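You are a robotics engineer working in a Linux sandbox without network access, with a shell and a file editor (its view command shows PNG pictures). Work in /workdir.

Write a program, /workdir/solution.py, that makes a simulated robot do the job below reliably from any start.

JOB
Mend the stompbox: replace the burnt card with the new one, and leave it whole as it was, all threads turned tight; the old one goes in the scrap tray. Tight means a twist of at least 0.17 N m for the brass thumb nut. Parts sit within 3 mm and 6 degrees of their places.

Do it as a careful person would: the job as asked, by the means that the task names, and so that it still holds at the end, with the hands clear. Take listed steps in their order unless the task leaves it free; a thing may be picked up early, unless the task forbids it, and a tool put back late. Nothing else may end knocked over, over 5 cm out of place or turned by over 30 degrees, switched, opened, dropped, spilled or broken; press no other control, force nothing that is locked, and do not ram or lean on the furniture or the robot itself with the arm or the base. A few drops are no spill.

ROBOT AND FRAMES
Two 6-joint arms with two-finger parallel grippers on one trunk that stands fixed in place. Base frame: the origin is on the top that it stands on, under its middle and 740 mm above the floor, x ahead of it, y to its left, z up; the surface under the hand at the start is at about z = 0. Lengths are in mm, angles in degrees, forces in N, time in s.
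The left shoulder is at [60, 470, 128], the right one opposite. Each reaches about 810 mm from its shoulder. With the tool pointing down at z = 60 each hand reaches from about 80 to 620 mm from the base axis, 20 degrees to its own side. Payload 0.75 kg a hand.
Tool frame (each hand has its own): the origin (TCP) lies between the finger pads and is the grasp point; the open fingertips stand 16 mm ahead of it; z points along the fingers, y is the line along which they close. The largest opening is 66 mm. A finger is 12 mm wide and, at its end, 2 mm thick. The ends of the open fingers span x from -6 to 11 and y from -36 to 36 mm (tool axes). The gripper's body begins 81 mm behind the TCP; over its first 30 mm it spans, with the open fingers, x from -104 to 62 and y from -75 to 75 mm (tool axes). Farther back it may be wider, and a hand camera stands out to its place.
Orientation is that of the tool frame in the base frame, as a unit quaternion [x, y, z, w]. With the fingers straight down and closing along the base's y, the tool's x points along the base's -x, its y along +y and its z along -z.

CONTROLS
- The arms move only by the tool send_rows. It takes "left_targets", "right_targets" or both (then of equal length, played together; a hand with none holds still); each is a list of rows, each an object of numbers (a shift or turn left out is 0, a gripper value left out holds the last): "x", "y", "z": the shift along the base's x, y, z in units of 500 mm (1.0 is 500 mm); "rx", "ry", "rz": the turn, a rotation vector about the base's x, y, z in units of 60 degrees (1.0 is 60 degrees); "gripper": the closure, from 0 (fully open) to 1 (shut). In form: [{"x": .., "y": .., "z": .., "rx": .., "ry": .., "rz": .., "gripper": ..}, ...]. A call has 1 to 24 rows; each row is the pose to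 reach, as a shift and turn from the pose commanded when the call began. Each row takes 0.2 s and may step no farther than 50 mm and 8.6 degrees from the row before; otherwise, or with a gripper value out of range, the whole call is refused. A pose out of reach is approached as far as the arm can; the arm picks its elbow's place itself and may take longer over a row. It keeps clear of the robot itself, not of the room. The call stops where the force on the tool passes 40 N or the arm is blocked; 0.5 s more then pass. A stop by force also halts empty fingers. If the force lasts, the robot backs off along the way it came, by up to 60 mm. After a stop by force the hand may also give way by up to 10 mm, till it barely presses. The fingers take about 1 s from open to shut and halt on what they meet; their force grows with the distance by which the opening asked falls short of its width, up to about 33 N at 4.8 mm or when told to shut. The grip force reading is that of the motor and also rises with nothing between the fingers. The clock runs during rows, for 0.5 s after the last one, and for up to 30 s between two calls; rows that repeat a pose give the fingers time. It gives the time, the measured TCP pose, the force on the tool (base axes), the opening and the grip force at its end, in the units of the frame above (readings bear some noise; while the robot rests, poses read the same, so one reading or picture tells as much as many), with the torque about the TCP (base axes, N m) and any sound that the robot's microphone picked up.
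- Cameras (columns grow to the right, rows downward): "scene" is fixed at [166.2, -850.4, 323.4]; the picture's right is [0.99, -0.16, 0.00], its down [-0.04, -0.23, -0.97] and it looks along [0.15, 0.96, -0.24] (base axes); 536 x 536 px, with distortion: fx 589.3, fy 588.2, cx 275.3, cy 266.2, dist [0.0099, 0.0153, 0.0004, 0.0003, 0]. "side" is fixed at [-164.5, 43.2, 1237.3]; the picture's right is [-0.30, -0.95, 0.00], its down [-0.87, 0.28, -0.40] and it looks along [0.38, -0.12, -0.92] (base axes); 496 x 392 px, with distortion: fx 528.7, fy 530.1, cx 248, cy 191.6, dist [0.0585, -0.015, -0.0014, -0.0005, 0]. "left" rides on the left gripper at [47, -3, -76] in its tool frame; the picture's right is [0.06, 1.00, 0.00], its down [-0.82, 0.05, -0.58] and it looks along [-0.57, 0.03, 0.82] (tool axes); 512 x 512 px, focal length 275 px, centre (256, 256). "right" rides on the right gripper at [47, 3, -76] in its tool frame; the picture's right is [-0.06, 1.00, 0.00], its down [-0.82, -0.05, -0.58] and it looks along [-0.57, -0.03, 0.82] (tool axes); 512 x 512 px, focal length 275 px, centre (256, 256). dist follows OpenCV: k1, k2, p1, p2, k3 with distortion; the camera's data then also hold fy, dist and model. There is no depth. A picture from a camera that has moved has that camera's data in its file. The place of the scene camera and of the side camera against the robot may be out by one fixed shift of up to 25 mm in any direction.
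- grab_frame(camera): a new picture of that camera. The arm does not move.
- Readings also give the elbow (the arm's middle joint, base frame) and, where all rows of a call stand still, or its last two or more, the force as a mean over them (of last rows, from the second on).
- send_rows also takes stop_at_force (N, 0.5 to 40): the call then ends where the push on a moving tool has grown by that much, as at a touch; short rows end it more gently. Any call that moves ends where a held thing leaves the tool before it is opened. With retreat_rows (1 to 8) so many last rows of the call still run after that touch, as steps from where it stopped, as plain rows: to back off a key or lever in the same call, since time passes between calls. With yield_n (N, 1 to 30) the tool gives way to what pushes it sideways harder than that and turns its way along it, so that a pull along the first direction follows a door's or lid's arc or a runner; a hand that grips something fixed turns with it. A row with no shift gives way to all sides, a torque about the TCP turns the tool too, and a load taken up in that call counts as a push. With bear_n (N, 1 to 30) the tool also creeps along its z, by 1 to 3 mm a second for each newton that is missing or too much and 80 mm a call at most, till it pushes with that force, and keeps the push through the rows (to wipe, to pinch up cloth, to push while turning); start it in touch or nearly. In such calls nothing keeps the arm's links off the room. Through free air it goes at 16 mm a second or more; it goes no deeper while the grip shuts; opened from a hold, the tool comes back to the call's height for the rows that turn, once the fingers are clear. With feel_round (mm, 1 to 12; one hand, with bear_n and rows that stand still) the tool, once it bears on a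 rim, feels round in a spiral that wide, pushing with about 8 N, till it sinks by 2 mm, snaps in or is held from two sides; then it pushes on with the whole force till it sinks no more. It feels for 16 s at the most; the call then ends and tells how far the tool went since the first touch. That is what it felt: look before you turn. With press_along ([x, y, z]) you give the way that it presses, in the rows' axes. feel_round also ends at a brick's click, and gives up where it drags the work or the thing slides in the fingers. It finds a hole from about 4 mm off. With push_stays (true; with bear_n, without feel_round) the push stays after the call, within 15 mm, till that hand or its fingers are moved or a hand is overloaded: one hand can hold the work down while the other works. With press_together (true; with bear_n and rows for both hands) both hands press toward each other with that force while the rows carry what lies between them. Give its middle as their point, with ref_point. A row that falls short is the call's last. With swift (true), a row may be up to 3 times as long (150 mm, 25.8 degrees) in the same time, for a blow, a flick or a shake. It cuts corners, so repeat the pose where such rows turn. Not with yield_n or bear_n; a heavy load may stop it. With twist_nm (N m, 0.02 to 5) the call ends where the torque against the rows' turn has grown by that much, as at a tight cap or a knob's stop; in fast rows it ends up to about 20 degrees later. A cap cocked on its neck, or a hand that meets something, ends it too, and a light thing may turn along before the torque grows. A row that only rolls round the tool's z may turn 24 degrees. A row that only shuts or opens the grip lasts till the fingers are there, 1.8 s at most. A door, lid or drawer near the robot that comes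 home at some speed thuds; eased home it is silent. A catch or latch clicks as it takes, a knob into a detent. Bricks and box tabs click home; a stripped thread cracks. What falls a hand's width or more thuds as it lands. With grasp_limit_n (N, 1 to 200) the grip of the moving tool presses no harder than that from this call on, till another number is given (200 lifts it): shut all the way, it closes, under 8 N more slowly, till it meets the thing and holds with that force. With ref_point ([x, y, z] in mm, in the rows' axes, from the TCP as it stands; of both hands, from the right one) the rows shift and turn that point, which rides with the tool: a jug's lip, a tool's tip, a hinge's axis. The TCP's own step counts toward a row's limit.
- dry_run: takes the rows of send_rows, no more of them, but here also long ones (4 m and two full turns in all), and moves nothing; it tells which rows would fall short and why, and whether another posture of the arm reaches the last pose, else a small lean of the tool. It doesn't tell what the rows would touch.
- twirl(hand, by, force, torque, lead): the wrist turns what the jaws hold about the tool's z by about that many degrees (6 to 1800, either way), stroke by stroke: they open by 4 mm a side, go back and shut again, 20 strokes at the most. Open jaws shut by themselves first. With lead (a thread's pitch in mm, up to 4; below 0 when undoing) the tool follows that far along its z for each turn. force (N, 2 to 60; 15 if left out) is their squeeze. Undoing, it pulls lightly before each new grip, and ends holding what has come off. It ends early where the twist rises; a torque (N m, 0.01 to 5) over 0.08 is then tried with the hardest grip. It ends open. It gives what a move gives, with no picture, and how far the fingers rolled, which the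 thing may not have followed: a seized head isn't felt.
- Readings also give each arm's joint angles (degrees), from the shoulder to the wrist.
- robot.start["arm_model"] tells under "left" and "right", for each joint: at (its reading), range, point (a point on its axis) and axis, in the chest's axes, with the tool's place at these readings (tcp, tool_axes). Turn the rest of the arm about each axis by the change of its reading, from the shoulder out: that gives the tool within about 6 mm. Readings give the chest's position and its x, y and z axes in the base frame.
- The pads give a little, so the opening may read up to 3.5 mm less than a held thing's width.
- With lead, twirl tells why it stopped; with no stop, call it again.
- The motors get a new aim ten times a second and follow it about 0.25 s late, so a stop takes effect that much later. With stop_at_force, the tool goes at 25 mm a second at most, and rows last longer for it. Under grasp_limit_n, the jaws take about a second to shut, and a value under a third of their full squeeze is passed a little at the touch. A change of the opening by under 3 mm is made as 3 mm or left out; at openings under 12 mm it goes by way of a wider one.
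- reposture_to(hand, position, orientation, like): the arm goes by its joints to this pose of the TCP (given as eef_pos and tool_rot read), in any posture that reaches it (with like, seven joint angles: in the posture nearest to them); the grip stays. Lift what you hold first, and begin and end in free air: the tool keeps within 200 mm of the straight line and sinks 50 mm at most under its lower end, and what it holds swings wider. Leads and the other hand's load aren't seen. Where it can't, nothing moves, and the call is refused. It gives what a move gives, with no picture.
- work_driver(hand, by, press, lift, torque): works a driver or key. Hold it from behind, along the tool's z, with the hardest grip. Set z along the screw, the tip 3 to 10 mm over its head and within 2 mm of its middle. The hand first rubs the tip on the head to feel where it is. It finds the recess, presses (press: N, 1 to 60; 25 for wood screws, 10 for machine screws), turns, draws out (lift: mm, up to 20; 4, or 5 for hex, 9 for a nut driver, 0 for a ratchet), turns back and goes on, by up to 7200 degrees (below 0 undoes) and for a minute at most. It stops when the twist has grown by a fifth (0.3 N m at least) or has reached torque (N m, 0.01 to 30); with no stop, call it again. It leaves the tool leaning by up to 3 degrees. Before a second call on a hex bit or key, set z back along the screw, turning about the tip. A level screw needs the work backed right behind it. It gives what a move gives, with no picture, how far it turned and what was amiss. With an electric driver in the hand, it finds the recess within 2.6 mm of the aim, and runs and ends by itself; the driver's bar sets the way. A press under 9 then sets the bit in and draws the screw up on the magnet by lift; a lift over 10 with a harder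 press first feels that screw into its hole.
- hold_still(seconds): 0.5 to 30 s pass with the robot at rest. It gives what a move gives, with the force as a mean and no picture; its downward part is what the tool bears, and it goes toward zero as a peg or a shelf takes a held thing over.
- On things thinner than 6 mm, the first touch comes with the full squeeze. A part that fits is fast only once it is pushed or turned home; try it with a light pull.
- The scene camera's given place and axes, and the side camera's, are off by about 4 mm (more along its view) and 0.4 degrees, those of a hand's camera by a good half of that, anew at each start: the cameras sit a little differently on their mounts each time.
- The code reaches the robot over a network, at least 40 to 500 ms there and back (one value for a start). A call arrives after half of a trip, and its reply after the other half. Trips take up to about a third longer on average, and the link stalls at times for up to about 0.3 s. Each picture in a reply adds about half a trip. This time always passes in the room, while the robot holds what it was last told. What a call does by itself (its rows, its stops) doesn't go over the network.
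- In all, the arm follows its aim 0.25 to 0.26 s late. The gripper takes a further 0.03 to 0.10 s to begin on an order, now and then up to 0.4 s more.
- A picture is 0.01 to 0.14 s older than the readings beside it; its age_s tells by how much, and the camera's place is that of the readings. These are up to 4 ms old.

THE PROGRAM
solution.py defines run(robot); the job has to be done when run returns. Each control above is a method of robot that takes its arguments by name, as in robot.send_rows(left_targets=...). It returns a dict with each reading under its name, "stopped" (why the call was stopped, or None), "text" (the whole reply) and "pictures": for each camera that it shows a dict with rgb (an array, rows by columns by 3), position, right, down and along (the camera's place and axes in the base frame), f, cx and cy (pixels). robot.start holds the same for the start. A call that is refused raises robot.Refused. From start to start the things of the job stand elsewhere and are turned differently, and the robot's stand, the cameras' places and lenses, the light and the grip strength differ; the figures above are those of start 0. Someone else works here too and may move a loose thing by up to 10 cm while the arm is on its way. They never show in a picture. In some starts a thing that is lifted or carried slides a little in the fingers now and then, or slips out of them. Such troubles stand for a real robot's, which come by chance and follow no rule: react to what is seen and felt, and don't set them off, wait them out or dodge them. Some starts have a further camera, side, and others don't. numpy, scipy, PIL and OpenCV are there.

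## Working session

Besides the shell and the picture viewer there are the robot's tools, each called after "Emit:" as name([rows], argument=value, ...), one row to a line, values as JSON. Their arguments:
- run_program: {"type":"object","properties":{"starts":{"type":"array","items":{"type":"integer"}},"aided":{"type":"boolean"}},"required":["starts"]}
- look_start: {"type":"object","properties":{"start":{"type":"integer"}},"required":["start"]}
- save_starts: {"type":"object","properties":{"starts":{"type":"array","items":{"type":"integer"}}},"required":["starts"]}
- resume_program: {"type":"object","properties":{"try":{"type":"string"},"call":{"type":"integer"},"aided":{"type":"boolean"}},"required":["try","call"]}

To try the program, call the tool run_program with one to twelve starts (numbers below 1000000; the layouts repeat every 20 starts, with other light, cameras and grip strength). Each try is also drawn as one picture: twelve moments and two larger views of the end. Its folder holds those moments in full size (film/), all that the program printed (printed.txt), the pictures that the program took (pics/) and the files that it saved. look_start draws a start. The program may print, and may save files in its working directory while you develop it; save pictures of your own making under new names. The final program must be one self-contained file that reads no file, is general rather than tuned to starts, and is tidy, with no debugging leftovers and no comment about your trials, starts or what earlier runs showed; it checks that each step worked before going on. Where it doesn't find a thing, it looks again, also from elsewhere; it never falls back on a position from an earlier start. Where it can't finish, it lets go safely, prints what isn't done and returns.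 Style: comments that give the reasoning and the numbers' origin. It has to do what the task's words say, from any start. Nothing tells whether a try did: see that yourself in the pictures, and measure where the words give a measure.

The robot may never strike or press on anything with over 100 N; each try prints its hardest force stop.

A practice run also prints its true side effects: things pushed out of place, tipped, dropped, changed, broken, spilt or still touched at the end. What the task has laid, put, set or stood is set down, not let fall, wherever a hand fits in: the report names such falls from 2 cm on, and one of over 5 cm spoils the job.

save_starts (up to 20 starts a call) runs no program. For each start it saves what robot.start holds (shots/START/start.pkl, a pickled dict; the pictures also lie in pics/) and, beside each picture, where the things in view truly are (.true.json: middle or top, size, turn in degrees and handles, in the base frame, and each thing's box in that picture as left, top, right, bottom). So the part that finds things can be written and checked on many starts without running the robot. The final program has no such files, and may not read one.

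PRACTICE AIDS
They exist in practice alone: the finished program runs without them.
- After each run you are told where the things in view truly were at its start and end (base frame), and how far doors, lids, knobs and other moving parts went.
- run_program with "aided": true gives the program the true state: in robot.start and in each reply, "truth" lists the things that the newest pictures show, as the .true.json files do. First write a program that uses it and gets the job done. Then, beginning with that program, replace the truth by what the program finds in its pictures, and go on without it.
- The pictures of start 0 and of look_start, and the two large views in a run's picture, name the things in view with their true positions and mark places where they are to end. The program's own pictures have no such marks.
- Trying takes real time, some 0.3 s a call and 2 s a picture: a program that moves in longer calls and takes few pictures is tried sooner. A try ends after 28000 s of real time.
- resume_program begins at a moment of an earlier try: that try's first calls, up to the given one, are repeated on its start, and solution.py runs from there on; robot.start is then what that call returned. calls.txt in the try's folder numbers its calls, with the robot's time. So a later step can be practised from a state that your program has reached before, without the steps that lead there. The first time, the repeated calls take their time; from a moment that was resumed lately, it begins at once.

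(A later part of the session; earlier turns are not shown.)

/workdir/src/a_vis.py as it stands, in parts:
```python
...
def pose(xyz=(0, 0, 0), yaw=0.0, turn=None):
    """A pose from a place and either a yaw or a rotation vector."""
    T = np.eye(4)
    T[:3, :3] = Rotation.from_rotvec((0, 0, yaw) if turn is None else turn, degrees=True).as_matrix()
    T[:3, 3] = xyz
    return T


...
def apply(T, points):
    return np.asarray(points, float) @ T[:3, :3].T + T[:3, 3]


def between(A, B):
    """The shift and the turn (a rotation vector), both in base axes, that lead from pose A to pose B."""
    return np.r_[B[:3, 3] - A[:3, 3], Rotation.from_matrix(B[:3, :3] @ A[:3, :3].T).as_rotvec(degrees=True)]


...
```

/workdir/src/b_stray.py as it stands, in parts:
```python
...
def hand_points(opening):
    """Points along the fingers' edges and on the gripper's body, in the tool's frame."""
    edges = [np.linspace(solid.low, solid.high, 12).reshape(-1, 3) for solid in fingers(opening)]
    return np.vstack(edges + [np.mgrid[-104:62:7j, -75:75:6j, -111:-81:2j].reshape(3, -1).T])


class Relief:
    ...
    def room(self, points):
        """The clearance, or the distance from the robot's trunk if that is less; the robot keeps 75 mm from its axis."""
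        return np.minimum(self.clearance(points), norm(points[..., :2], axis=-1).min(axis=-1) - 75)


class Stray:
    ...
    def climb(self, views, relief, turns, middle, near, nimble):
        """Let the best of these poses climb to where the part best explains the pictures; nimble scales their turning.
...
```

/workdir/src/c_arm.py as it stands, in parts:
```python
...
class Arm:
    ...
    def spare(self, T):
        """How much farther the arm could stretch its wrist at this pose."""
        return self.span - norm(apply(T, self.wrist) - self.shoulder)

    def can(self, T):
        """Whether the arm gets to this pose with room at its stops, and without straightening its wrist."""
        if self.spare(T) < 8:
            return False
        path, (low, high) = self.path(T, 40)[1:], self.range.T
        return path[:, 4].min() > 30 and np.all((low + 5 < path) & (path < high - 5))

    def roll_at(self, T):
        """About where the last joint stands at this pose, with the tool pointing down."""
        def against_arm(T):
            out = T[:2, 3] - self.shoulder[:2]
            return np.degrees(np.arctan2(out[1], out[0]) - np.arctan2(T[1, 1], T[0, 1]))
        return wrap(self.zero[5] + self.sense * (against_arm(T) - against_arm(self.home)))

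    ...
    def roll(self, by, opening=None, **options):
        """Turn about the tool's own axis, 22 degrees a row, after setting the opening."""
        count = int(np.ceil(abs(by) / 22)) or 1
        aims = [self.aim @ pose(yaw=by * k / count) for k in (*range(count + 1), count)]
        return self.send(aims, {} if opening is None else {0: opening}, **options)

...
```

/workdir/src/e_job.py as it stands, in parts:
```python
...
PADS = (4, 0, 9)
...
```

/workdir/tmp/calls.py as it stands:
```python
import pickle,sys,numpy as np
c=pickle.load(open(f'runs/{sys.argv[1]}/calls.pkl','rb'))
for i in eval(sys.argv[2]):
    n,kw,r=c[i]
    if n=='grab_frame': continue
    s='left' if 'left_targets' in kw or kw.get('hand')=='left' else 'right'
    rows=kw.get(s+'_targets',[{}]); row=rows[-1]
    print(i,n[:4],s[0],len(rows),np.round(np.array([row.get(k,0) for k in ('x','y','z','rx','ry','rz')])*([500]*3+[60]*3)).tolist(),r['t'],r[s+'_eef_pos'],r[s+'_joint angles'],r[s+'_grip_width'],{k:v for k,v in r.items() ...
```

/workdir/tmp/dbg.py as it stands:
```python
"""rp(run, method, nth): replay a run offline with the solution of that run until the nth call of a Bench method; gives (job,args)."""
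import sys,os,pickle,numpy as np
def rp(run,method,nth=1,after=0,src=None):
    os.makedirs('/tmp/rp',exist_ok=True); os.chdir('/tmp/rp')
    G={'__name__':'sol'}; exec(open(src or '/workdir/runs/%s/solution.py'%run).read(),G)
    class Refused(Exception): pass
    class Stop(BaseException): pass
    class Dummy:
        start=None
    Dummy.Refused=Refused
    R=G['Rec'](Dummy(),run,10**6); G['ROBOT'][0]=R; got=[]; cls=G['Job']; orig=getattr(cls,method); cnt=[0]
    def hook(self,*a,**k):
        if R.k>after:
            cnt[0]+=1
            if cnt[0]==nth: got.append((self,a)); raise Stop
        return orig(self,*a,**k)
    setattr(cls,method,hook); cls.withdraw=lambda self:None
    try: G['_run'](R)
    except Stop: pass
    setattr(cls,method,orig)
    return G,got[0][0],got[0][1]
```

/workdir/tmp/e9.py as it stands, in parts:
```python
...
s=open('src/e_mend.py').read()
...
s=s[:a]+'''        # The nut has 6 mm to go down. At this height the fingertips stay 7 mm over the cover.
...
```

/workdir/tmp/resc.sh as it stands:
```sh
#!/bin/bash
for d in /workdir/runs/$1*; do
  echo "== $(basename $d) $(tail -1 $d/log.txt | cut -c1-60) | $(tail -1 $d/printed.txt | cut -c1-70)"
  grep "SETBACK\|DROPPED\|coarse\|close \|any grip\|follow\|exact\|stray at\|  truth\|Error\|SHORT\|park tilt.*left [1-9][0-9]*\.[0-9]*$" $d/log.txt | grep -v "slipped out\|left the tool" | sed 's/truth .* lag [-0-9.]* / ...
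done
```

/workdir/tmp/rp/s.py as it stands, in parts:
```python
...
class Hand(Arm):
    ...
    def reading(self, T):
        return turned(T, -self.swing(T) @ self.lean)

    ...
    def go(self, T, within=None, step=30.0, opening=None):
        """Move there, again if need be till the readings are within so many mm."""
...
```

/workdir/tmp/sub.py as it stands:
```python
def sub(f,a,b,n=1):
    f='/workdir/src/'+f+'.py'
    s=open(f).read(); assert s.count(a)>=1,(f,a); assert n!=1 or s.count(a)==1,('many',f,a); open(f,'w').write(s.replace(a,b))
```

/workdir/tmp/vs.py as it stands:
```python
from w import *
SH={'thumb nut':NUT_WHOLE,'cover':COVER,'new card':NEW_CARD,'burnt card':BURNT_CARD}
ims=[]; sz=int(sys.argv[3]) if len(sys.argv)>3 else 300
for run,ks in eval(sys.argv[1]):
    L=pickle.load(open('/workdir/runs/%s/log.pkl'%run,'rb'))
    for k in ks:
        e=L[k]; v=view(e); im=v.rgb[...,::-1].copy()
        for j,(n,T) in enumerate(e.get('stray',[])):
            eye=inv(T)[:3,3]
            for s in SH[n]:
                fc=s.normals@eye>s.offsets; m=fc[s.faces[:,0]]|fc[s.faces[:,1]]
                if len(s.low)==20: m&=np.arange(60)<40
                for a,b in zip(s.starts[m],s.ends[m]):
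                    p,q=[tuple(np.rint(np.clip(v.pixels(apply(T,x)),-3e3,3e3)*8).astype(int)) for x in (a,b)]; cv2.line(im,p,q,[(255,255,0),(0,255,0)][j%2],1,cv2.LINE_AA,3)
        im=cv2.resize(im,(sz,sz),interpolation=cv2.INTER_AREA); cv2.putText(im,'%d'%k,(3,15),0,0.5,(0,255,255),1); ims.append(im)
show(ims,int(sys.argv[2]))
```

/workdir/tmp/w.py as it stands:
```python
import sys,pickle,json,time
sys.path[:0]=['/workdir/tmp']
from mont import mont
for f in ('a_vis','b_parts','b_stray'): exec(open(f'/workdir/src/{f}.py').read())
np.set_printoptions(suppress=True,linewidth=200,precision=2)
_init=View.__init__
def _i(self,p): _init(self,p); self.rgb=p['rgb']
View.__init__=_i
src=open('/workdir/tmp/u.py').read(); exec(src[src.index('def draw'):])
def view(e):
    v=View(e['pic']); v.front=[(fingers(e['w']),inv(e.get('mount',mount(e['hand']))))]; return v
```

View /workdir/tmp/v.png

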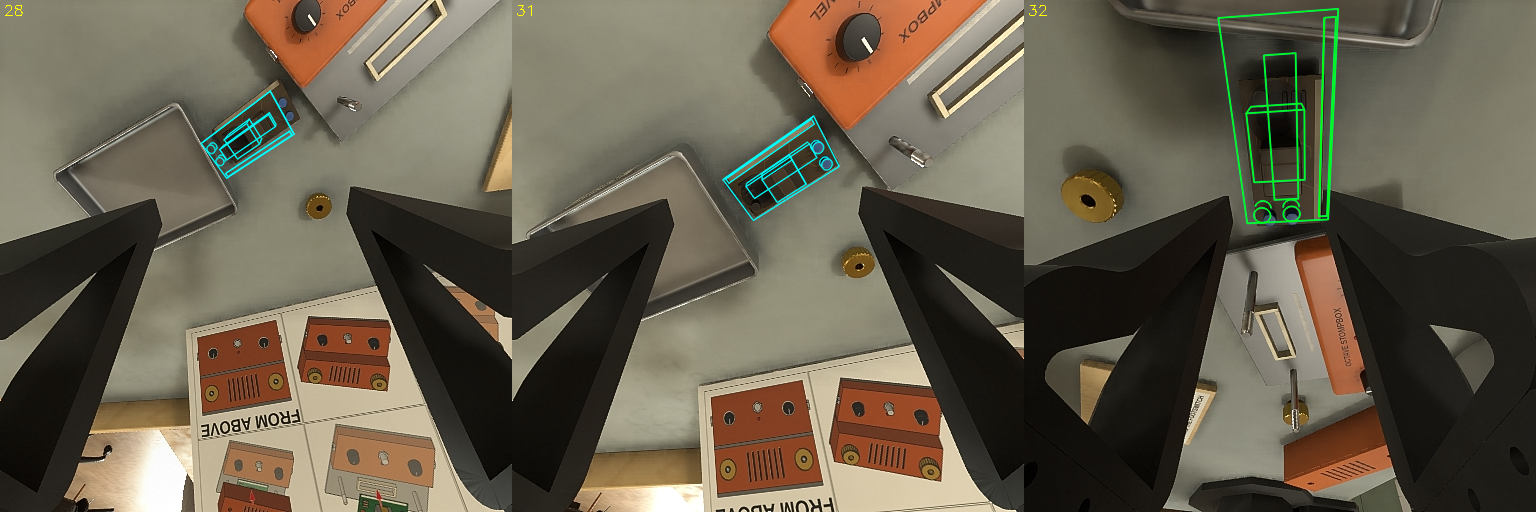

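```bash
cd /workdir/tmp && python vs.py "[('040_start21',[36,37,38,39])]" 4 400; cat > t60.py <<'EOF'
from dbg import rp
import pickle
G,job,(hand,part)=rp('040_start21','any_grip',1,255); globals().update({k:v for k,v in G.items() if not k.startswith('__')})
relief=job.relief(part,3); print(job.back,part.pose.round(2),hand.side, job.box.pose.round(2))
for rank,(point,closing,width) in enumerate(part.grips):
    frame=pose(point); frame[:3,:3]=np.roll(np.linalg.svd([closing])[2],1,axis=0).T; frame[:3,0]=np.cross(frame[:3,1],frame[:3,2])
    points=np.vstack([hand_points(width+5),hand_points(min(width+14,66))])
    up=part.pose[2,:3]
    slope, axis = np.degrees(np.arcsin(np.clip(up @ closing, -0.42, 0.42))), np.cross(up, closing)
    print('GRIP',point,closing,width,'slope %.0f'%np.degrees(np.arcsin(up@closing)))
    for pitch,yaw,eased in product(range(0,360,10),(0,),(0, slope)[:1 + int(abs(slope) > 8)]):
        tool=frame@pose(turn=(0,pitch,0))@pose(yaw=yaw)@pose(np.negative(PADS))
        squeeze = pose(point, turn=eased * axis / (norm(axis) + 1e-9)) @ pose(np.negative(point))
        T=part.pose@squeeze@tool
        tilt=np.degrees(np.arccos(-T[2,2]))
        if tilt>51 or pitch%20: continue
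        hit=any(np.any(np.all(apply(tool,points)@s.normals.T<s.offsets+1.3,axis=1)) for s in part.whole)
        clear=min(relief.room(apply(T,points-(0,0,b))) for b in (0,15,30,45))
        print('  ',pitch,'eased %.0f'%eased,'tilt %.0f'%tilt,T[:3,2].round(2),hit,'clear %.0f'%clear,['%.0f %s'%(h.spare(h.reading(T)),h.can(h.reading(T))) for h in job.hands])
EOF
python t60.py; grep -n "GRIPS" -A6 ../src/b_parts.py | head -50
```

```text
Setback: the burnt card slipped out of the fingers.
Setback: the new card slipped out of the fingers.
Not done: plug in the new card; put the cover back; tighten the first nut; tighten the second nut; see that the burnt card is still in the tray.
508.1354598532284 [[ -0.3    0.53   0.79 432.49]
 [ -0.95  -0.17  -0.25  30.71]
 [  0.    -0.83   0.56  18.68]
 [  0.     0.     0.     1.  ]] left [[ -0.14   0.99   0.   394.26]
 [ -0.99  -0.14  -0.    29.03]
 [ -0.    -0.     1.    -0.78]
 [  0.     0.     0.     1.  ]]
GRIP (0, 2.1, 20) (0, 1, 0) 17.7 slope -56
   60 eased -25 tilt 42 [-0.27  0.61 -0.74] False clear -12 ['-123 False', '25 True']
   80 eased -25 tilt 33 [-0.43  0.32 -0.84] False clear -33 ['-100 False', '-41 False']
   100 eased -25 tilt 33 [-0.54 -0.01 -0.84] False clear -53 ['-68 False', '-104 False']
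   120 eased -25 tilt 42 [-0.58 -0.34 -0.74] False clear -73 ['-29 False', '-158 False']
GRIP (0, 2.1, 20) (1, 0, 0) 21.7 slope 0
   0 eased 0 tilt 34 [ 0.53 -0.17 -0.83] True clear 9 ['107 True', '5 False']
   280 eased 0 tilt 46 [-0.69  0.22 -0.69] False clear -58 ['-119 False', '-87 False']
   300 eased 0 tilt 26 [-0.42  0.13 -0.9 ] False clear 9 ['-70 False', '-62 False']
   320 eased 0 tilt 6 [-0.1   0.03 -0.99] True clear 12 ['-13 False', '-36 False']
   340 eased 0 tilt 14 [ 0.23 -0.08 -0.97] True clear -1 ['49 True', '-12 False']
GRIP (0, 0, -2.5) (1, 0, 0) 50.3 slope 0
   0 eased 0 tilt 34 [ 0.53 -0.17 -0.83] True clear -9 ['124 True', '9 True']
   280 eased 0 tilt 46 [-0.69  0.22 -0.69] True clear -44 ['-101 False', '-76 False']
   300 eased 0 tilt 26 [-0.42  0.13 -0.9 ] True clear -6 ['-52 False', '-52 False']
   320 eased 0 tilt 6 [-0.1   0.03 -0.99] True clear -30 ['6 False', '-27 False']
   340 eased 0 tilt 14 [ 0.23 -0.08 -0.97] True clear -31 ['67 True', '-6 False']
49:CARD_GRIPS = [((0, 2.1, 20), (0, 1, 0), 17.7), ((0, 2.1, 20), (1, 0, 0), 21.7), ((0, 0, -2.5), (1, 0, 0), 50.3)]
50:COVER_GRIPS = [((x, 0, 29), (0, 1, 0), 52) for x in (0, -25, 25, -55, 55)]
51:COVER_GRIPS += [((0, y, 19.4), (0, 0, 1), 37) for y in (-18, 18)]
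52:NUT_GRIPS = [((0, 0, z), (np.cos(a), np.sin(a), 0), 25) for z in (11.5, 7.5) for a in np.radians(range(0, 180, 10))]
53-
54-SEAT = pose((0, 33, 9))
55-NUT_SEATS = [pose((x, 33, 47)) for x in (-56, 56)]
56-
57-
58-class Thing:
```

View /workdir/tmp/v.png

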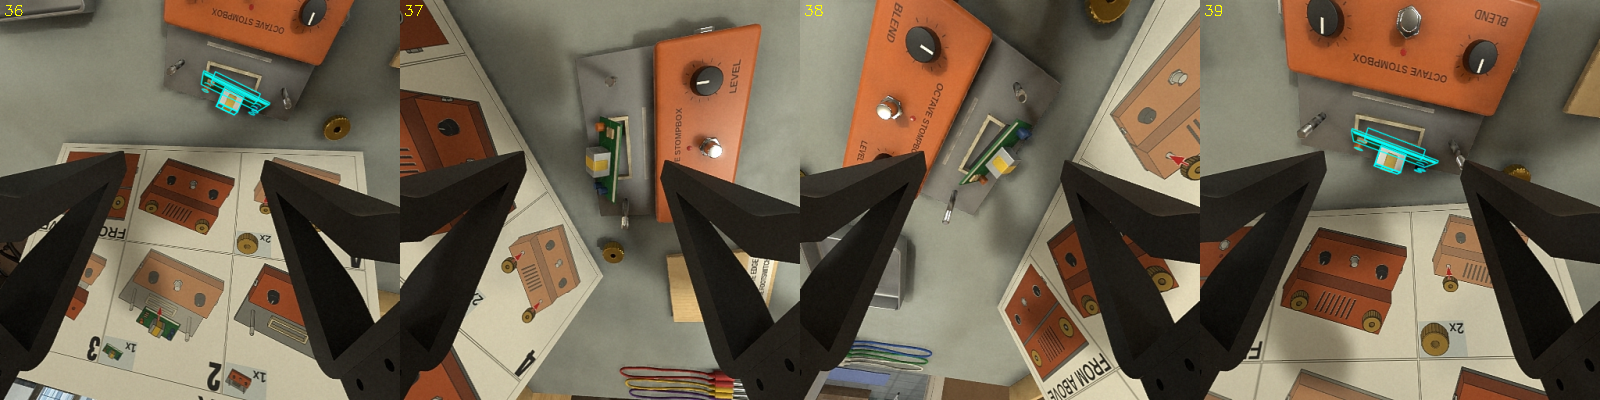

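```bash
cd /workdir/tmp && sed -n 1,48p ../src/b_parts.py; cat > t61.py <<'EOF'
from dbg import rp
import pickle
G,job,(hand,part)=rp('040_start21','any_grip',1,255); globals().update({k:v for k,v in G.items() if not k.startswith('__')})
relief=job.relief(part,3)
for rank,(point,closing,width) in enumerate(part.grips):
    frame=pose(point); frame[:3,:3]=np.roll(np.linalg.svd([closing])[2],1,axis=0).T; frame[:3,0]=np.cross(frame[:3,1],frame[:3,2])
    points=np.vstack([hand_points(width+5),hand_points(min(width+14,66))])
    up=part.pose[2,:3]
    slope, axis = np.degrees(np.arcsin(np.clip(up @ closing, -0.42, 0.42))), np.cross(up, closing)
    print('GRIP',point,closing,width,'slope %.0f'%np.degrees(np.arcsin(up@closing)))
    for pitch,yaw,eased,shallow,side in product(range(0,360,10),(0,180),(0, slope)[:1 + int(abs(slope) > 8)],(0,4),(0,-4,4)):
        tool=frame@pose(turn=(0,pitch,0))@pose(yaw=yaw)@pose(np.negative(PADS)-(side,0,shallow))
        squeeze = pose(point, turn=eased * axis / (norm(axis) + 1e-9)) @ pose(np.negative(point))
        T=part.pose@squeeze@tool
        tilt=np.degrees(np.arccos(-T[2,2]))
        if tilt>51: continue
        hit=any(np.any(np.all(apply(tool,points)@s.normals.T<s.offsets+1.3,axis=1)) for s in part.whole)
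        clear=min(relief.room(apply(T,points-(0,0,b))) for b in (0,15,30,45))
        if not hit and clear>-6 and max(h.spare(h.reading(T)) for h in job.hands)>0: print('  ',pitch,yaw,shallow,side,'eased %.0f'%eased,'tilt %.0f'%tilt,T[:3,2].round(2),hit,'clear %.0f'%clear,['%.0f %s'%(h.spare(h.reading(T)),h.can(h.reading(T))) for h in job.hands])
EOF
python t61.py
```

```text
# ---------------------------------------------------------------- the parts (mm, measured in close pictures)

def fingers(opening):
    """The two fingertips in the tool's frame, and a rough bound on the rest of the fingers."""
    rings = np.array([[[-48, 9, -70], [34, 9, -70], [34, 66, -70], [-48, 66, -70]],
                      [[-15.7, 4.2, -24], [15.8, 4.2, -24], [15.8, 24.1, -24], [-15.7, 24.1, -24]],
                      [[-0.7, 0, 16], [9.1, 0, 16], [9.1, 2.2, 16], [-0.7, 2.2, 16]]]) + [0, opening / 2, 0]
    shape = []
    for side in (-1, 1):
        root, middle, tip = (rings * [1, side, 1])[:, ::side]
        shape += [Solid(root, middle, 'unknown'), Solid(middle, tip, 'black')]
    return shape


# The box's frame lies on the table under its middle, with x along it and y from the footswitch to the cover.
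BODY = [block(0, -30.07, 149.8, 65.6, 12, 24.4, 'orange'), block(0, -30.07, 149.8, 65.6, 24.4, 27.4, 'orange', bevel=3),
        block(0, 0, 150, 126, 5, 9, 'plate', 0), block(0, 2.8, 150, 0.4, 9, 20, 'unknown'),
        drum(0, -39, 8, 5, 27, 42, 'unknown')]
SOCKET = []
for sign in (-1, 1):
    BODY += [drum(47.05 * sign, -30.05, 9, 8.4, 27.4, 40, 'black'), drum(56 * sign, 33, 3.3, 3.3, 9, 57, 'unknown'),
             block(47.05 * sign, -26.05, 1.5, 7.3, 40, 40.05, 'white', 2)]
    SOCKET += [block(0, 33 + 7.1 * sign, 57, 2.7, 14.8, 16, 'cream', 2), block(27.1 * sign, 33, 2.7, 11.5, 14.8, 16, 'cream', 2)]
# The gap between body and cover is too dark to show an edge.
GAP = [block(0, 5, 150, 8, 9, 11.5, 'unknown')]

# Each loose part's frame lies under its middle, with the axes that it has on the box.
COVER = [block(0, 0, 150, 51.8, 1, 37.8, 'orange')] + [drum(x, 0, 4.2, 4.2, 37.8, 38, 'unknown') for x in (-56, 56)]
COVER += [block(x, 0, 2.4, 33.8, 37.8, 38, 'black', 2) for x in range(-24, 25, 8)]
# The nut's knurled side mirrors what it stands on, so it shows against the bench but not against the cover.
NUT = [drum(0, 0, 12.5, 12.5, 4.2, 14.2, 'tarnish', 3), drum(0, 0, 12.5, 12.1, 14.2, 16.5, 'brass')]
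NUT_TOP = [drum(0, 0, 12.1, 12.1, 16.4, 16.5, 'brass'), drum(0, 0, 12.5, 12.5, 4.2, 15, 'unknown')]
NUT_FACE = NUT_TOP + [drum(0, 0, 3, 3, 16.5, 16.6, 'bore')]
NUT_WHOLE = [drum(0, 0, 8.4, 8.4, 0, 5, 'brass'), drum(0, 0, 12.4, 12.4, 5, 16.5, 'brass'), drum(0, 0, 3, 3, -0.1, 16.6, 'bore')]
STUD = [drum(0, 0, 3, 3, 0, 9.2, 'plate'), drum(0, 0, 3, 2.2, 9.2, 10, 'plate'), drum(0, 0, 5, 5, 0, 0.2, 'unknown')]
BOTH_CARDS = [block(0, 2.1, 21.7, 17.7, 9.7, 25.2, 'unknown'), block(0, 0, 50.3, 10.3, 0, 8.1, 'black', 2)]
BOTH_CARDS += [drum(-28.1, y, 3.4, 3.4, 9.7, 16.5, 'blue', 3) for y in (-1.9, 10.2)]
NEW_CARD = BOTH_CARDS + [block(0, 0, 70, 36, 8.1, 9.7, 'green'), block(0, -15.7, 66.4, 3.5, 9.7, 9.75, 'white', 3),
                         block(0, 2.1, 21.7, 17.7, 25.2, 25.3, 'pale', 2), block(0, 2.1, 9.1, 17.9, 25.3, 25.5, 'yellow', 3),
                         drum(28.1, 9.2, 3.5, 3.5, 9.7, 16.1, 'orange', 3)]
BURNT_CARD = BOTH_CARDS + [block(0, 0, 70, 36, 8.1, 9.7, 'burnt'), block(0, -15.7, 66.4, 3.5, 9.7, 9.75, 'singed', 2)]
BOARD = [block(0, -12, 129.8, 119.8, -9.7, -0.7, 'wood')]
TRAY = [block(0, y, 140, 6, 0, 25, 'unknown') for y in (-52, 52)] + [block(0, 0, 140, 110, 0, 4, 'table')]
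TRAY += [block(x, 0, 6, 110, 0, 25, 'unknown') for x in (-67, 67)]

# A card is taken by its transformer, or by its connector if it lies upside down. The first grip is the usual one.
Setback: the burnt card slipped out of the fingers.
Setback: the new card slipped out of the fingers.
Not done: plug in the new card; put the cover back; tighten the first nut; tighten the second nut; see that the burnt card is still in the tray.
GRIP (0, 2.1, 20) (0, 1, 0) 17.7 slope -56
   50 0 0 0 eased -25 tilt 49 [-0.18  0.73 -0.66] False clear -2 ['-130 False', '58 True']
   50 0 0 4 eased -25 tilt 49 [-0.18  0.73 -0.66] False clear -4 ['-130 False', '54 True']
   50 0 4 0 eased -25 tilt 49 [-0.18  0.73 -0.66] False clear -4 ['-133 False', '59 True']
   50 0 4 -4 eased -25 tilt 49 [-0.18  0.73 -0.66] False clear -2 ['-134 False', '62 True']
   50 0 4 4 eased -25 tilt 49 [-0.18  0.73 -0.66] False clear -2 ['-133 False', '55 True']
   50 180 4 -4 eased -25 tilt 49 [-0.18  0.73 -0.66] False clear -5 ['-134 False', '62 True']
   60 180 0 0 eased -25 tilt 42 [-0.27  0.61 -0.74] False clear -3 ['-125 False', '32 True']
   60 180 0 -4 eased -25 tilt 42 [-0.27  0.61 -0.74] False clear -5 ['-124 False', '29 True']
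   60 180 4 0 eased -25 tilt 42 [-0.27  0.61 -0.74] False clear -4 ['-128 False', '33 True']
   60 180 4 -4 eased -25 tilt 42 [-0.27  0.61 -0.74] False clear -2 ['-127 False', '29 True']
   60 180 4 4 eased -25 tilt 42 [-0.27  0.61 -0.74] False clear -2 ['-129 False', '37 True']
GRIP (0, 2.1, 20) (1, 0, 0) 21.7 slope 0
   330 0 4 0 eased 0 tilt 4 [ 0.07 -0.02 -1.  ] False clear 11 ['18 True', '-24 False']
   330 0 4 -4 eased 0 tilt 4 [ 0.07 -0.02 -1.  ] False clear 17 ['14 True', '-26 False']
   330 180 0 4 eased 0 tilt 4 [ 0.07 -0.02 -1.  ] False clear 13 ['8 False', '-28 False']
   330 180 4 0 eased 0 tilt 4 [ 0.07 -0.02 -1.  ] False clear 17 ['11 True', '-27 False']
   330 180 4 4 eased 0 tilt 4 [ 0.07 -0.02 -1.  ] False clear 17 ['7 False', '-28 False']
   340 0 4 0 eased 0 tilt 14 [ 0.23 -0.08 -0.97] False clear 3 ['49 True', '-13 False']
   340 0 4 -4 eased 0 tilt 14 [ 0.23 -0.08 -0.97] False clear 7 ['46 True', '-14 False']
   340 180 0 4 eased 0 tilt 14 [ 0.23 -0.08 -0.97] False clear 13 ['39 True', '-16 False']
   340 180 4 4 eased 0 tilt 14 [ 0.23 -0.08 -0.97] False clear 17 ['39 True', '-17 False']
   350 180 4 4 eased 0 tilt 24 [ 0.39 -0.13 -0.91] False clear 6 ['70 True', '-6 False']
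GRIP (0, 0, -2.5) (1, 0, 0) 50.3 slope 0
```

```bash
cd /workdir && PYTHONPATH=tmp python - <<'EOF'
from sub import sub
sub('e_job',"""            for pitch, yaw, eased in product(range(0, 360, 10), (0, 180), (0, slope)[:1 + int(abs(slope) > 8)]):
                tool = frame @ pose(turn=(0, pitch, 0)) @ pose(yaw=yaw) @ pose(np.negative(PADS))
""","""            for pitch, yaw, short, eased in product(range(0, 360, 10), (0, 180), (0, 4), {0, slope * (abs(slope) > 8)}):
                tool = frame @ pose(turn=(0, pitch, 0)) @ pose((0, 0, -short), yaw) @ pose(np.negative(PADS))
""")
sub('e_job',"cost += 3 * rank * bool(part.period) + 0.03 * abs(hand.roll_at(T))","cost += 3 * rank * bool(part.period) + 0.03 * abs(hand.roll_at(T)) + 8 * short")
sub('e_job',"""        part.pose = (T if exact is None else exact) @ squeeze
""","""        # The hand's own shadow can pass for a dark part, so colours alone may shift it only a little.
        T = T if norm(between(part.pose, T)[:3]) < 12 else part.pose
        part.pose = (T if exact is None else exact) @ squeeze
""")
EOF
tmp/resc.sh 040_start33 | cut -c1-130; tmp/resc.sh 040_start28 | cut -c1-130
```

```text
== 040_start33 1116 ===== end cpu 204 t=2010 | The stompbox is mended.
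209 DROPPED burnt card from [374.06 -34.64 76.49]
214 #27 coarse burnt card 0.14 [390.44 -29.19 34.67] tilt 105
221 #30 close burnt card 0.06 [393.68 -41.21 21.59] tilt 30 False
224 #31 coarse burnt card 0.29 [330.08 112.85 78.84] tilt 142
231 #34 close burnt card 0.13 [368.76 164.84 28.47] tilt 60 False
234 #35 coarse burnt card 0.20 [386.99 -57.76 39.58] tilt 14
241 #38 close burnt card 0.04 [390.13 -52.86 20.15] tilt 26 False
243 #39 coarse burnt card 0.23 [ 269.78 -108.29 39.56] tilt 110
250 #42 close burnt card 0.06 [ 269.06 -105.04 22.18] tilt 14 False
253 #43 coarse burnt card 0.11 [481.78 55.57 45.75] tilt 67
260 #46 close burnt card -0.04 [492.69 84.88 52.81] tilt 38 False
262 #47 coarse burnt card 0.20 [404.79 158.15 47.57] tilt 51
269 #50 close burnt card 0.12 [416.8 160.59 26.24] tilt 45 False
272 #51 coarse burnt card 0.21 [ 325.06 -177.74 57.56] tilt 94
279 #54 close burnt card 0.14 [ 288.66 -165.96 25.77] tilt 102 False
281 #55 coarse burnt card 0.15 [386.19 -29.73 47.28] tilt 100
288 #58 close burnt card 0.13 [390.72 -27.71 30.85] tilt 110 (np.float64(0.8760330578512396), 106)
288 stray at [377.76 -33.38 32.69] tilt 114 room -58 reach 540
288 truth burnt car 388,-19,26/-60/117
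288 any grip cost 248 50.3 tilt 5 against 110 squeeze 0
291 #59 follow 0.01 [ 2.85 -0.3 1.34]
291 exact [-0.63 0.83 1.7 0.96 1.57 0.33]
300 park tilt 107.11728544703358 50 left 57.11728550220098
331 SETBACK the burnt card doesn't stand where it was set down
335 #63 coarse burnt card 0.25 [ 135.43 -126.2 15.17] tilt 20
341 #66 close burnt card 0.21 [ 139.21 -127.44 16.72] tilt 21 (np.float64(0.8792270531400966), 182)
341 stray at [ 133.07 -130.95 5.35] tilt 31 room 65 reach 347
341 truth burnt car 138,-117,14/-53/32
341 any grip cost 17 21.7 tilt 21 against 10 squeeze 0
344 #67 follow 0.23 [-0.14 4.38 10.3 ]
344 exact [-1.84 5.74 4.75 -0.21 -0.17 0.68]
431 DROPPED new card from [374.61 33.98 78.5 ]
436 #85 coarse new card 0.30 [373.68 31.41 29.9 ] tilt 6
443 #88 close new card 0.22 [375.8 32.6 23.81] tilt 6 (np.float64(0.943089430894309), 232)
443 stray at [377.38 33.79 11.22] tilt 0 room -46 reach 539
443 truth new card 378,32,23/-60/0
443 any grip cost 0 17.7 tilt 0 against 0 squeeze 0
446 #89 follow 0.29 [-1.66 -1.17 1.94]
446 exact [-1.87 -1.4 0.72 -0.17 0.31 -0.01]
556 DROPPED cover from [375.56 31.15 36.53]
563 #108 coarse cover 0.37 [378.43 25.34 50. ] tilt 152
570 #111 close cover 0.39 [376.85 32.94 37.67] tilt 140 (np.float64(0.9162303664921466), 350)
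570 stray at [375.81 30.73 17.2 ] tilt 6 room -58 reach 541
570 truth 
570 any grip cost 2 52 tilt 6 against 0 squeeze 0
573 #112 follow 0.36 [ 9.89 -9.74 -8.93]
573 exact [ 0.88 -0.05 0.82 0.17 0.12 1.26]
675 DROPPED nut from [349.22 81.42 62.87]
682 #130 coarse nut 0.46 [366.54 88.48 55.97] tilt 66
689 #133 close nut 0.44 [365.86 89.36 58.13] tilt 73 False
689 stray at [358.17 87.61 55.73] tilt 73 room -21 reach 485
689 truth brass thu 367,89,59/91/90 brass thu 425,-104,9/159/0
689 any grip cost 37 25 tilt 33 against 40 squeeze 0
692 #134 follow 0.40 [-2.83 -4.32 -8.1 ]
692 exact False
701 SETBACK the left hand met something on its way
705 #135 coarse nut 0.47 [364.92 89.01 59.52] tilt 81
712 #138 close nut 0.45 [365.69 90.09 57.32] tilt 74 False
712 stray at [357.96 88.33 55.01] tilt 74 room -21 reach 484
712 truth brass thu 366,89,59/91/90 brass thu 425,-104,9/159/0
712 any grip cost 38 25 tilt 35 against 40 squeeze 0
715 #139 follow 0.34 [-1.77 -9.13 -6.27]
715 exact False
727 SETBACK the left hand met something on its way
731 #140 coarse nut 0.45 [361.93 88.68 59.67] tilt 68
738 #143 close nut 0.44 [364.85 90.12 57.61] tilt 71 False
738 stray at [357.11 89.23 54.89] tilt 71 room -21 reach 483
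738 truth brass thu 365,88,59/92/90 brass thu 425,-104,9/159/0
738 any grip cost 30 25 tilt 32 against 40 squeeze 0
741 #144 follow 0.39 [-3.23 -7.53 -7.52]
741 exact False
750 SETBACK the left hand met something on its way
754 #145 coarse nut 0.47 [364.05 88.61 53.9 ] tilt 67
761 #148 close nut 0.44 [364.59 88.92 58.47] tilt 76 False
761 stray at [356.71 87.54 56.45] tilt 76 room -21 reach 484
761 truth brass thu 365,88,59/92/90 brass thu 425,-104,9/159/0
761 any grip cost 32 25 tilt 36 against 40 squeeze 0
764 #149 follow 0.38 [-2.36 -4.92 -3.8 ]
764 exact False
936 DROPPED nut from [415.67 -70.26 68.37]
943 #166 coarse nut 0.49 [416.97 -71.24 11.29] tilt 16
950 #169 close nut 0.47 [416.3 -69.8 11.31] tilt 10 ([np.float64(0.868421052631579), np.float64(1.0), np.float64(1.0)], [np.False_
950 stray at [415.95 -69.75 3.03] tilt 0 room 9 reach 536
950 truth brass thu 349,83,55/100/0 brass thu 417,-61,9/171/0
950 any grip cost 2 25 tilt 0 against 0 squeeze 0
953 #170 follow 0.46 [0.07 0.41 0.85]
953 exact False
== 040_start28 866 ===== end cpu 72 t=1518 | The stompbox is mended.
193 DROPPED burnt card from [ 296.22 -162.63 26.2 ]
200 #24 coarse burnt card 0.32 [ 293.88 -168.19 23.34] tilt 6
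207 #27 close burnt card 0.32 [ 298.75 -167.83 13.72] tilt 4 (np.float64(0.9936708860759493), 157)
207 stray at [ 300.14 -166.33 2.93] tilt 1 room -49 reach 387
207 truth burnt car 297,-168,17/-74/0
244 DROPPED new card from [365.2 50.85 22.58]
247 SETBACK the left hand met something on its way
346 DROPPED cover from [365.25 50.19 67.25]
351 #51 coarse cover 0.36 [369.34 53.1 56.51] tilt 113
357 #54 close cover 0.33 [364.46 52.02 51.25] tilt 123 (np.float64(0.9923076923076923), 129)
357 stray at [363.48 50.1 10.78] tilt 2 room -57 reach 518
357 truth 
357 any grip cost 4 52 tilt 2 against 0 squeeze 0
360 #55 follow 0.26 [ 1.13 0.4 -2.11]
360 exact [ 2.77 1.25 -1.2 0.65 -2.5 0.3 ]
469 DROPPED nut from [407.81 91.95 53.83]
476 #73 coarse nut 0.46 [434.64 170.34 20.64] tilt 56
483 #76 close nut 0.49 [436.22 172.33 14.4 ] tilt 88 False
483 stray at [428.96 168.41 14.07] tilt 88 room 50 reach 477
483 truth brass thu 438,174,13/-60/90 brass thu 252,-30,9/101/0
483 any grip cost 108 25 tilt 8 against 80 squeeze 0
487 #77 follow 0.41 [1.95 0.3 1.62]
487 exact False
497 park tilt 80.02205906943259 45 left 35.022059096548
739 #93 coarse nut 0.49 [251.09 -29.47 18.17] tilt 19
745 #96 close nut 0.48 [252.94 -29.52 8.76] tilt 6 ([np.float64(1.0), np.float64(1.0), np.float64(1.0)], [np.False_, np.False_, np
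745 stray at [252.99 -29.73 0.5 ] tilt 0 room 42 reach 536
745 truth brass thu 416,92,55/-112/0 brass thu 251,-30,9/110/0
```

```bash
cd /workdir/tmp && awk '$1>=689 && $1<=702' ../runs/040_start33/log.txt | cut -c1-200; python calls.py 040_start33 "range(690,703)"; python vs.py "[('040_start33',[131,132,133,134])]" 4 400
```

```text
689   #133 l saw stompbox 0.79 176 at [351.2   15.58   0.58] -56.3 moved [-0.53  1.04  0.7   0.59] lean [3.36 0.9 ] spare 87
689   #133 close thumb nut 0.44 [365.86  89.36  58.13] tilt 73 False
689   stray at [358.17  87.61  55.73] tilt 73 room -21 reach 485
689   truth  [342.19  88.72 144.9 ] f [2.3, -2.3, 0.7] tq 0.05 w 66.1 0.1 q6 51.5 lag 0.10  brass thu 367,89,59/91/90 brass thu 425,-104,9/159/0
689 any grip cost 37 25 tilt 33 against 40 squeeze 0
692   #134 follow 0.40 [-2.83 -4.32 -8.1 ]
692    exact False
701 SETBACK the left hand met something on its wayTraceback (most recent call last):
  File "/workdir/tmp/calls.py", line 2, in <module>
    c=pickle.load(open(f'runs/{sys.argv[1]}/calls.pkl','rb'))
                  ~~~~^^^^^^^^^^^^^^^^^^^^^^^^^^^^^^^^^^^^^^
FileNotFoundError: [Errno 2] No such file or directory: 'runs/040_start33/calls.pkl'
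```

View /workdir/tmp/v.png

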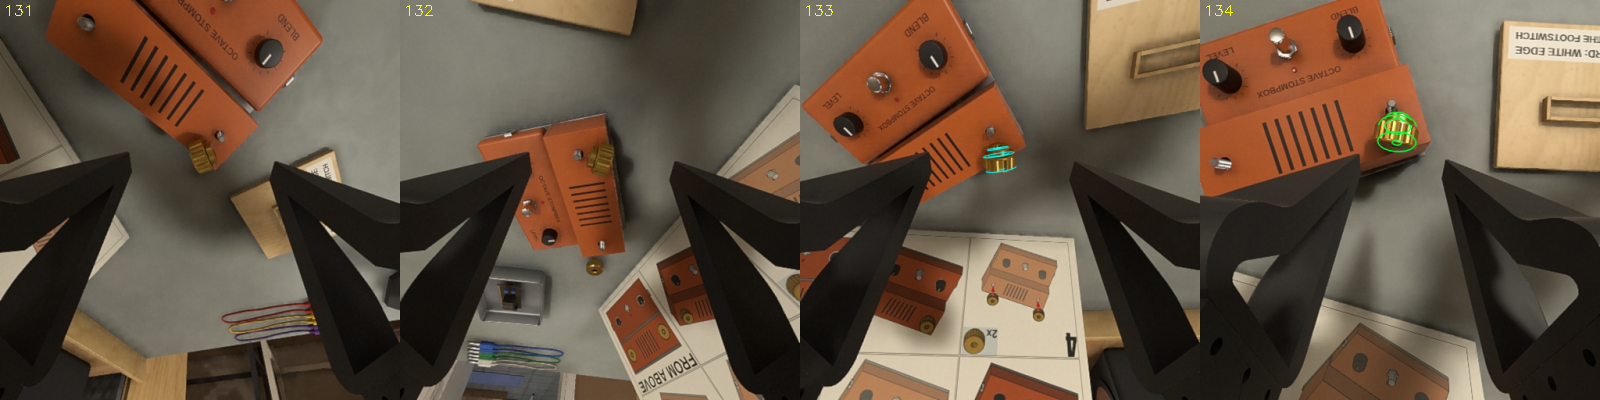

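```bash
cd /workdir && PYTHONPATH=tmp python - <<'EOF'
from sub import sub
sub('b_stray','''    def climb(self, views, relief, turns, middle, near, nimble):
        """Let the best of these poses climb to where the part best explains the pictures; nimble scales their turning.
''','''    def climb(self, views, relief, turns, middle, near, free):
        """Let the best of these poses climb to where the part best explains the pictures; free ones also turn and rise.
''')
sub('b_stray','''Rotation.from_rotvec(nimble * change[0] / self.size) * turns[best]
            middles = middles[:, best] + change[1] + 0.7 * change[2:]''','''Rotation.from_rotvec(1.5 * free * change[0] / self.size) * turns[best]
            middles = middles[:, best] + (change[1] + 0.7 * change[2:]) * (1, 1, free)''')
sub('b_stray',"middle, near, 1.5)","middle, near, free=True)")
sub('b_stray','''        """Climb from a known pose without turning it."""
        middle = apply(T, self.middle) + self.rng.normal(0, 4, (30, 3))
        return self.climb([view], relief, Rotation.from_matrix([T[:3, :3]] * 30), middle, middle[0], 0)''','''        """Shift a known pose to suit a new picture. One picture says little about height and turn, so these stay."""
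        middle = apply(T, self.middle) + self.rng.normal(0, (4, 4, 0), (30, 3))
        return self.climb([view], relief, Rotation.from_matrix([T[:3, :3]] * 30), middle, middle[0], free=False)''')
sub('e_job','''        for back in (33, 22, 11, 0):
            hand.go(part.pose @ tool @ pose((0, 0, -back)), within=1.5, step=6)
''','''        for back in (33, 22, 11):
            hand.go(part.pose @ tool @ pose((0, 0, -back)), within=1.5, step=6)
        # If the fingertips meet what the part lies on, they are deep enough.
        with suppress(Setback):
            hand.go(part.pose @ tool, within=1.5, step=6)
''')
EOF
awk '$1>=236 && $1<=262' runs/040_start28/log.txt | cut -c1-200;  awk '$1>=720 && $1<=750' runs/040_start28/log.txt | cut -c1-200
```

```text
241   #35 held new card 0.76 219 moved [ 0.05  0.08 -0.14 -0.33 -0.02  0.14] at [ 4.8  -2.07 29.01] sd [0.09 0.1  0.24 0.68 0.36 0.21]
241   #35 l saw stompbox 0.95 165 at [345.07  76.26  -0.07] -139.5 moved [ 0.09 -0.25  0.02 -0.07] lean [0.65 0.46] spare 65
241    align [-0.19  0.4   0.1   0.21  1.06  0.3 ]
244 DROPPED new card from [365.2   50.85  22.58]
246 settled  [362.9  46.   51.8] f [-2.3, 3.8, 0.2] tq 0.01 w 16.8 32.9 q6 -85.7 lag -0.10  
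247 SETBACK the left hand met something on its way
248 park tilt 0.23150472067035624 50 left 2.8647922031120676e-08
248 free place new card [130. 190.] -140 worth 624 in box [  89.7  -226.16]
248 carry [(0, 110), (np.int64(6), 110), (np.int64(6), 98), (np.int64(14), 98), (np.int64(14), 86), (np.int64(26), 86), (np.int64(26), 62), (np.int64(27), 62), (np.int64(27), 50)] 28
260   #36 held new card 0.85 264 moved [ 1.8   0.91  6.82 -2.67  0.32  0.48] at [ 6.6  -1.16 35.83] sd [0.09 0.12 0.24 0.75 0.35 0.19]
721   #88 l saw stompbox 0.94 370 at [348.92  85.9   -0.17] -145.9 moved [-10.39  -4.48  -1.18  -6.58] lean [0.21 0.61] spare 44
723   #89 l saw stompbox 0.98 353 at [348.98  86.94   0.42] -145.8 moved [-0.01 -0.12  0.11  0.09] lean [0.44 0.9 ] spare 69
723    align [ 0.71  0.5   0.    0.14  0.27 -0.09]
723    stud 1.0 20 [ 0.26 -0.49]
725   #90 l saw thumb nut 0.89 48 at [248.91 -30.73   2.21] -145.8 moved [ 0.1  -2.28 -0.1  -0.  ] lean [0.31 0.8 ] spare 35
727   #91 l saw thumb nut 0.90 80 at [248.92 -30.69   1.99] -145.8 moved [-0.04 -0.03 -0.22 -0.  ] lean [0.31 0.8 ] spare 56
727    align [ 0.34 -0.36 -0.16 -0.32 -0.1  -0.29]
729   #92 l saw thumb nut 0.90 86 at [249.25 -30.84   1.97] -145.8 moved [-0.19  0.32 -0.02 -0.  ] lean [0.31 0.8 ] spare 62
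729    align [ 0.44 -0.26  0.05  0.   -0.01  0.14]
731 hold thumb nut 23.8
732 SHORT stopped in row 7 (left hand): the held thing left the tool; the commanded pose is now the measured one {}
733 settled  [249.1 -30.6  42.7] f [0.5, -3.0, -0.5] tq -0.09 w 0.0 19.1 q6 13.5 lag -0.30  
734 SETBACK the thumb nut slipped out of the fingers
739 tray score 0.96
739   #93 r saw scrap tray 0.00 0 at [ 297.51 -153.82   -0.  ] -76.0 moved [-2.  6. -0.  0.] lean [ 1.97 -0.62] spare 53
739   #93 NOT FOUND burnt card 30 None
739   #93 coarse thumb nut 0.49 [251.09 -29.47  18.17] tilt 19
741   #94 NOT FOUND stompbox 30 None
743 tray score 0.97
743   #95 r saw scrap tray 0.00 0 at [ 300.42 -148.97   -0.  ] -76.0 moved [-4.  4. -0.  0.] lean [ 1.97 -0.62] spare 74
743   #95 NOT FOUND burnt card 30 None
745   #96 close thumb nut 0.48 [252.94 -29.52   8.76] tilt 6 ([np.float64(1.0), np.float64(1.0), np.float64(1.0)], [np.False_, np.False_, np.False_])
745   stray at [252.99 -29.73   0.5 ] tilt 0 room 42 reach 536
745   truth  [226.77 -29.68 108.84] f [-0.8, -2.8, -1.6] tq 0.11 w 66.0 0.0 q6 70.7 lag -0.19  brass thu 416,92,55/-112/0 brass thu 251,-30,9/110/0
746   #97 r saw thumb nut 0.84 49 at [253.06 -29.22  -1.62] -0.0 moved [ 0.07  0.52 -2.12 -0.  ] lean [ 1.97 -0.62] spare 99
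746 grip left 0.0 cost -0
749   #98 l saw stompbox 0.94 382 at [348.46  86.82   0.31] -145.8 moved [ 0.26 -0.37  0.07  0.03] lean [0.31 0.8 ] spare 58
```

```bash
cd /workdir && awk '$1>=575 && $1<=721' runs/040_start28/log.txt | grep -v "lower\|#" | sed 's/brass thu/nut/g' | cut -c1-220; grep -h " wind" runs/040_start28/log.txt | awk '{printf "%s ",$3}'; echo;  grep -h " wind" runs/040_start33/log.txt | awk '{printf "%s ",$3}'; echo; grep -h " wind" runs/040_start36/log.txt | awk '{printf "%s ",$3}'
```

```text
577    stroke  [415.1  90.4  73.3] f [-1.3, 5.1, -0.9] tq -0.13 w 23.4 32.7 q6 -149.7 lag -0.61  stompbox 349,81,29/-139/0 nut 413,93,59/116/0 nut 252,-30,9/101/0
578    wind 2.1
581    stroke  [416.5  92.   72.5] f [0.7, 1.4, -0.7] tq -0.12 w 23.4 33.4 q6 -150.1 lag -0.52  stompbox 350,83,29/-139/0 nut 414,95,58/177/0 nut 252,-30,9/101/0
582    wind -0.4
584    stroke  [415.1  93.2  70.8] f [-0.8, 2.8, 0.2] tq -0.10 w 23.4 32.7 q6 -150.3 lag -0.27  stompbox 350,84,29/-139/0 nut 414,96,58/-121/0 nut 252,-30,9/101/0
585    wind 0.6
587    stroke  [417.8  93.4  71.6] f [-0.5, 3.3, 0.3] tq -0.15 w 21.8 32.6 q6 -149.8 lag -0.45  stompbox 349,86,29/-139/0 nut 413,97,57/-44/0 nut 252,-30,9/101/0
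588    wind 0.4
590    stroke  [420.7  95.3  72.3] f [4.9, -0.8, 0.0] tq -0.10 w 15.8 33.1 q6 -150.2 lag -0.26  stompbox 346,91,29/-141/0 nut 410,101,57/86/0 nut 252,-30,9/101/0
591    wind -0.3
628    wind 1.5
717 tight [0.09 0.1  0.11 0.11 0.06 0.09 0.05 0.1  0.09] 88 [0.05 0.05 0.16 0.11 0.18 0.14 0.21 0.26 0.25 0.32]
717 tight  [414.9  90.6  71.6] f [6.3, -5.8, 1.5] tq -0.41 w 23.4 32.9 q6 -112.8 lag -1.93  stompbox 351,88,29/-146/0 nut 416,92,55/-112/0 nut 252,-30,9/101/0
718 ===== tighten the first nut t=1249
718 grip left 0.0 cost -0
0.3 0.5 1.0 1.3 1.4 1.0 1.1 1.5 0.0 0.2 0.5 0.6 0.3 0.3 0.1 0.3 4.8 3.4 2.8 2.1 -0.4 0.6 0.4 -0.3 1.5 4.8 4.3 2.9 1.7 1.1 0.4 0.0 -0.6 
0.3 0.5 1.1 1.2 1.8 1.1 0.8 0.1 -0.6 3.9 0.9 -0.0 0.8 -4.0 -2.8 0.9 2.6 1.3 0.6 0.5 0.1 0.4 0.9 0.8 7.1 3.2 2.6 -0.8 -2.7 1.9 -1.9 3.1 
0.3 0.7 0.5 0.6 0.6 0.6 0.2 0.1 0.1 0.5 -0.1 0.3 0.7 1.2 1.4 1.6 5.8 5.2 4.5 3.5 2.1 0.8 -0.1 -0.4 5.4 4.6 3.3 2.3 1.5 0.9 -0.3 -0.7 
```

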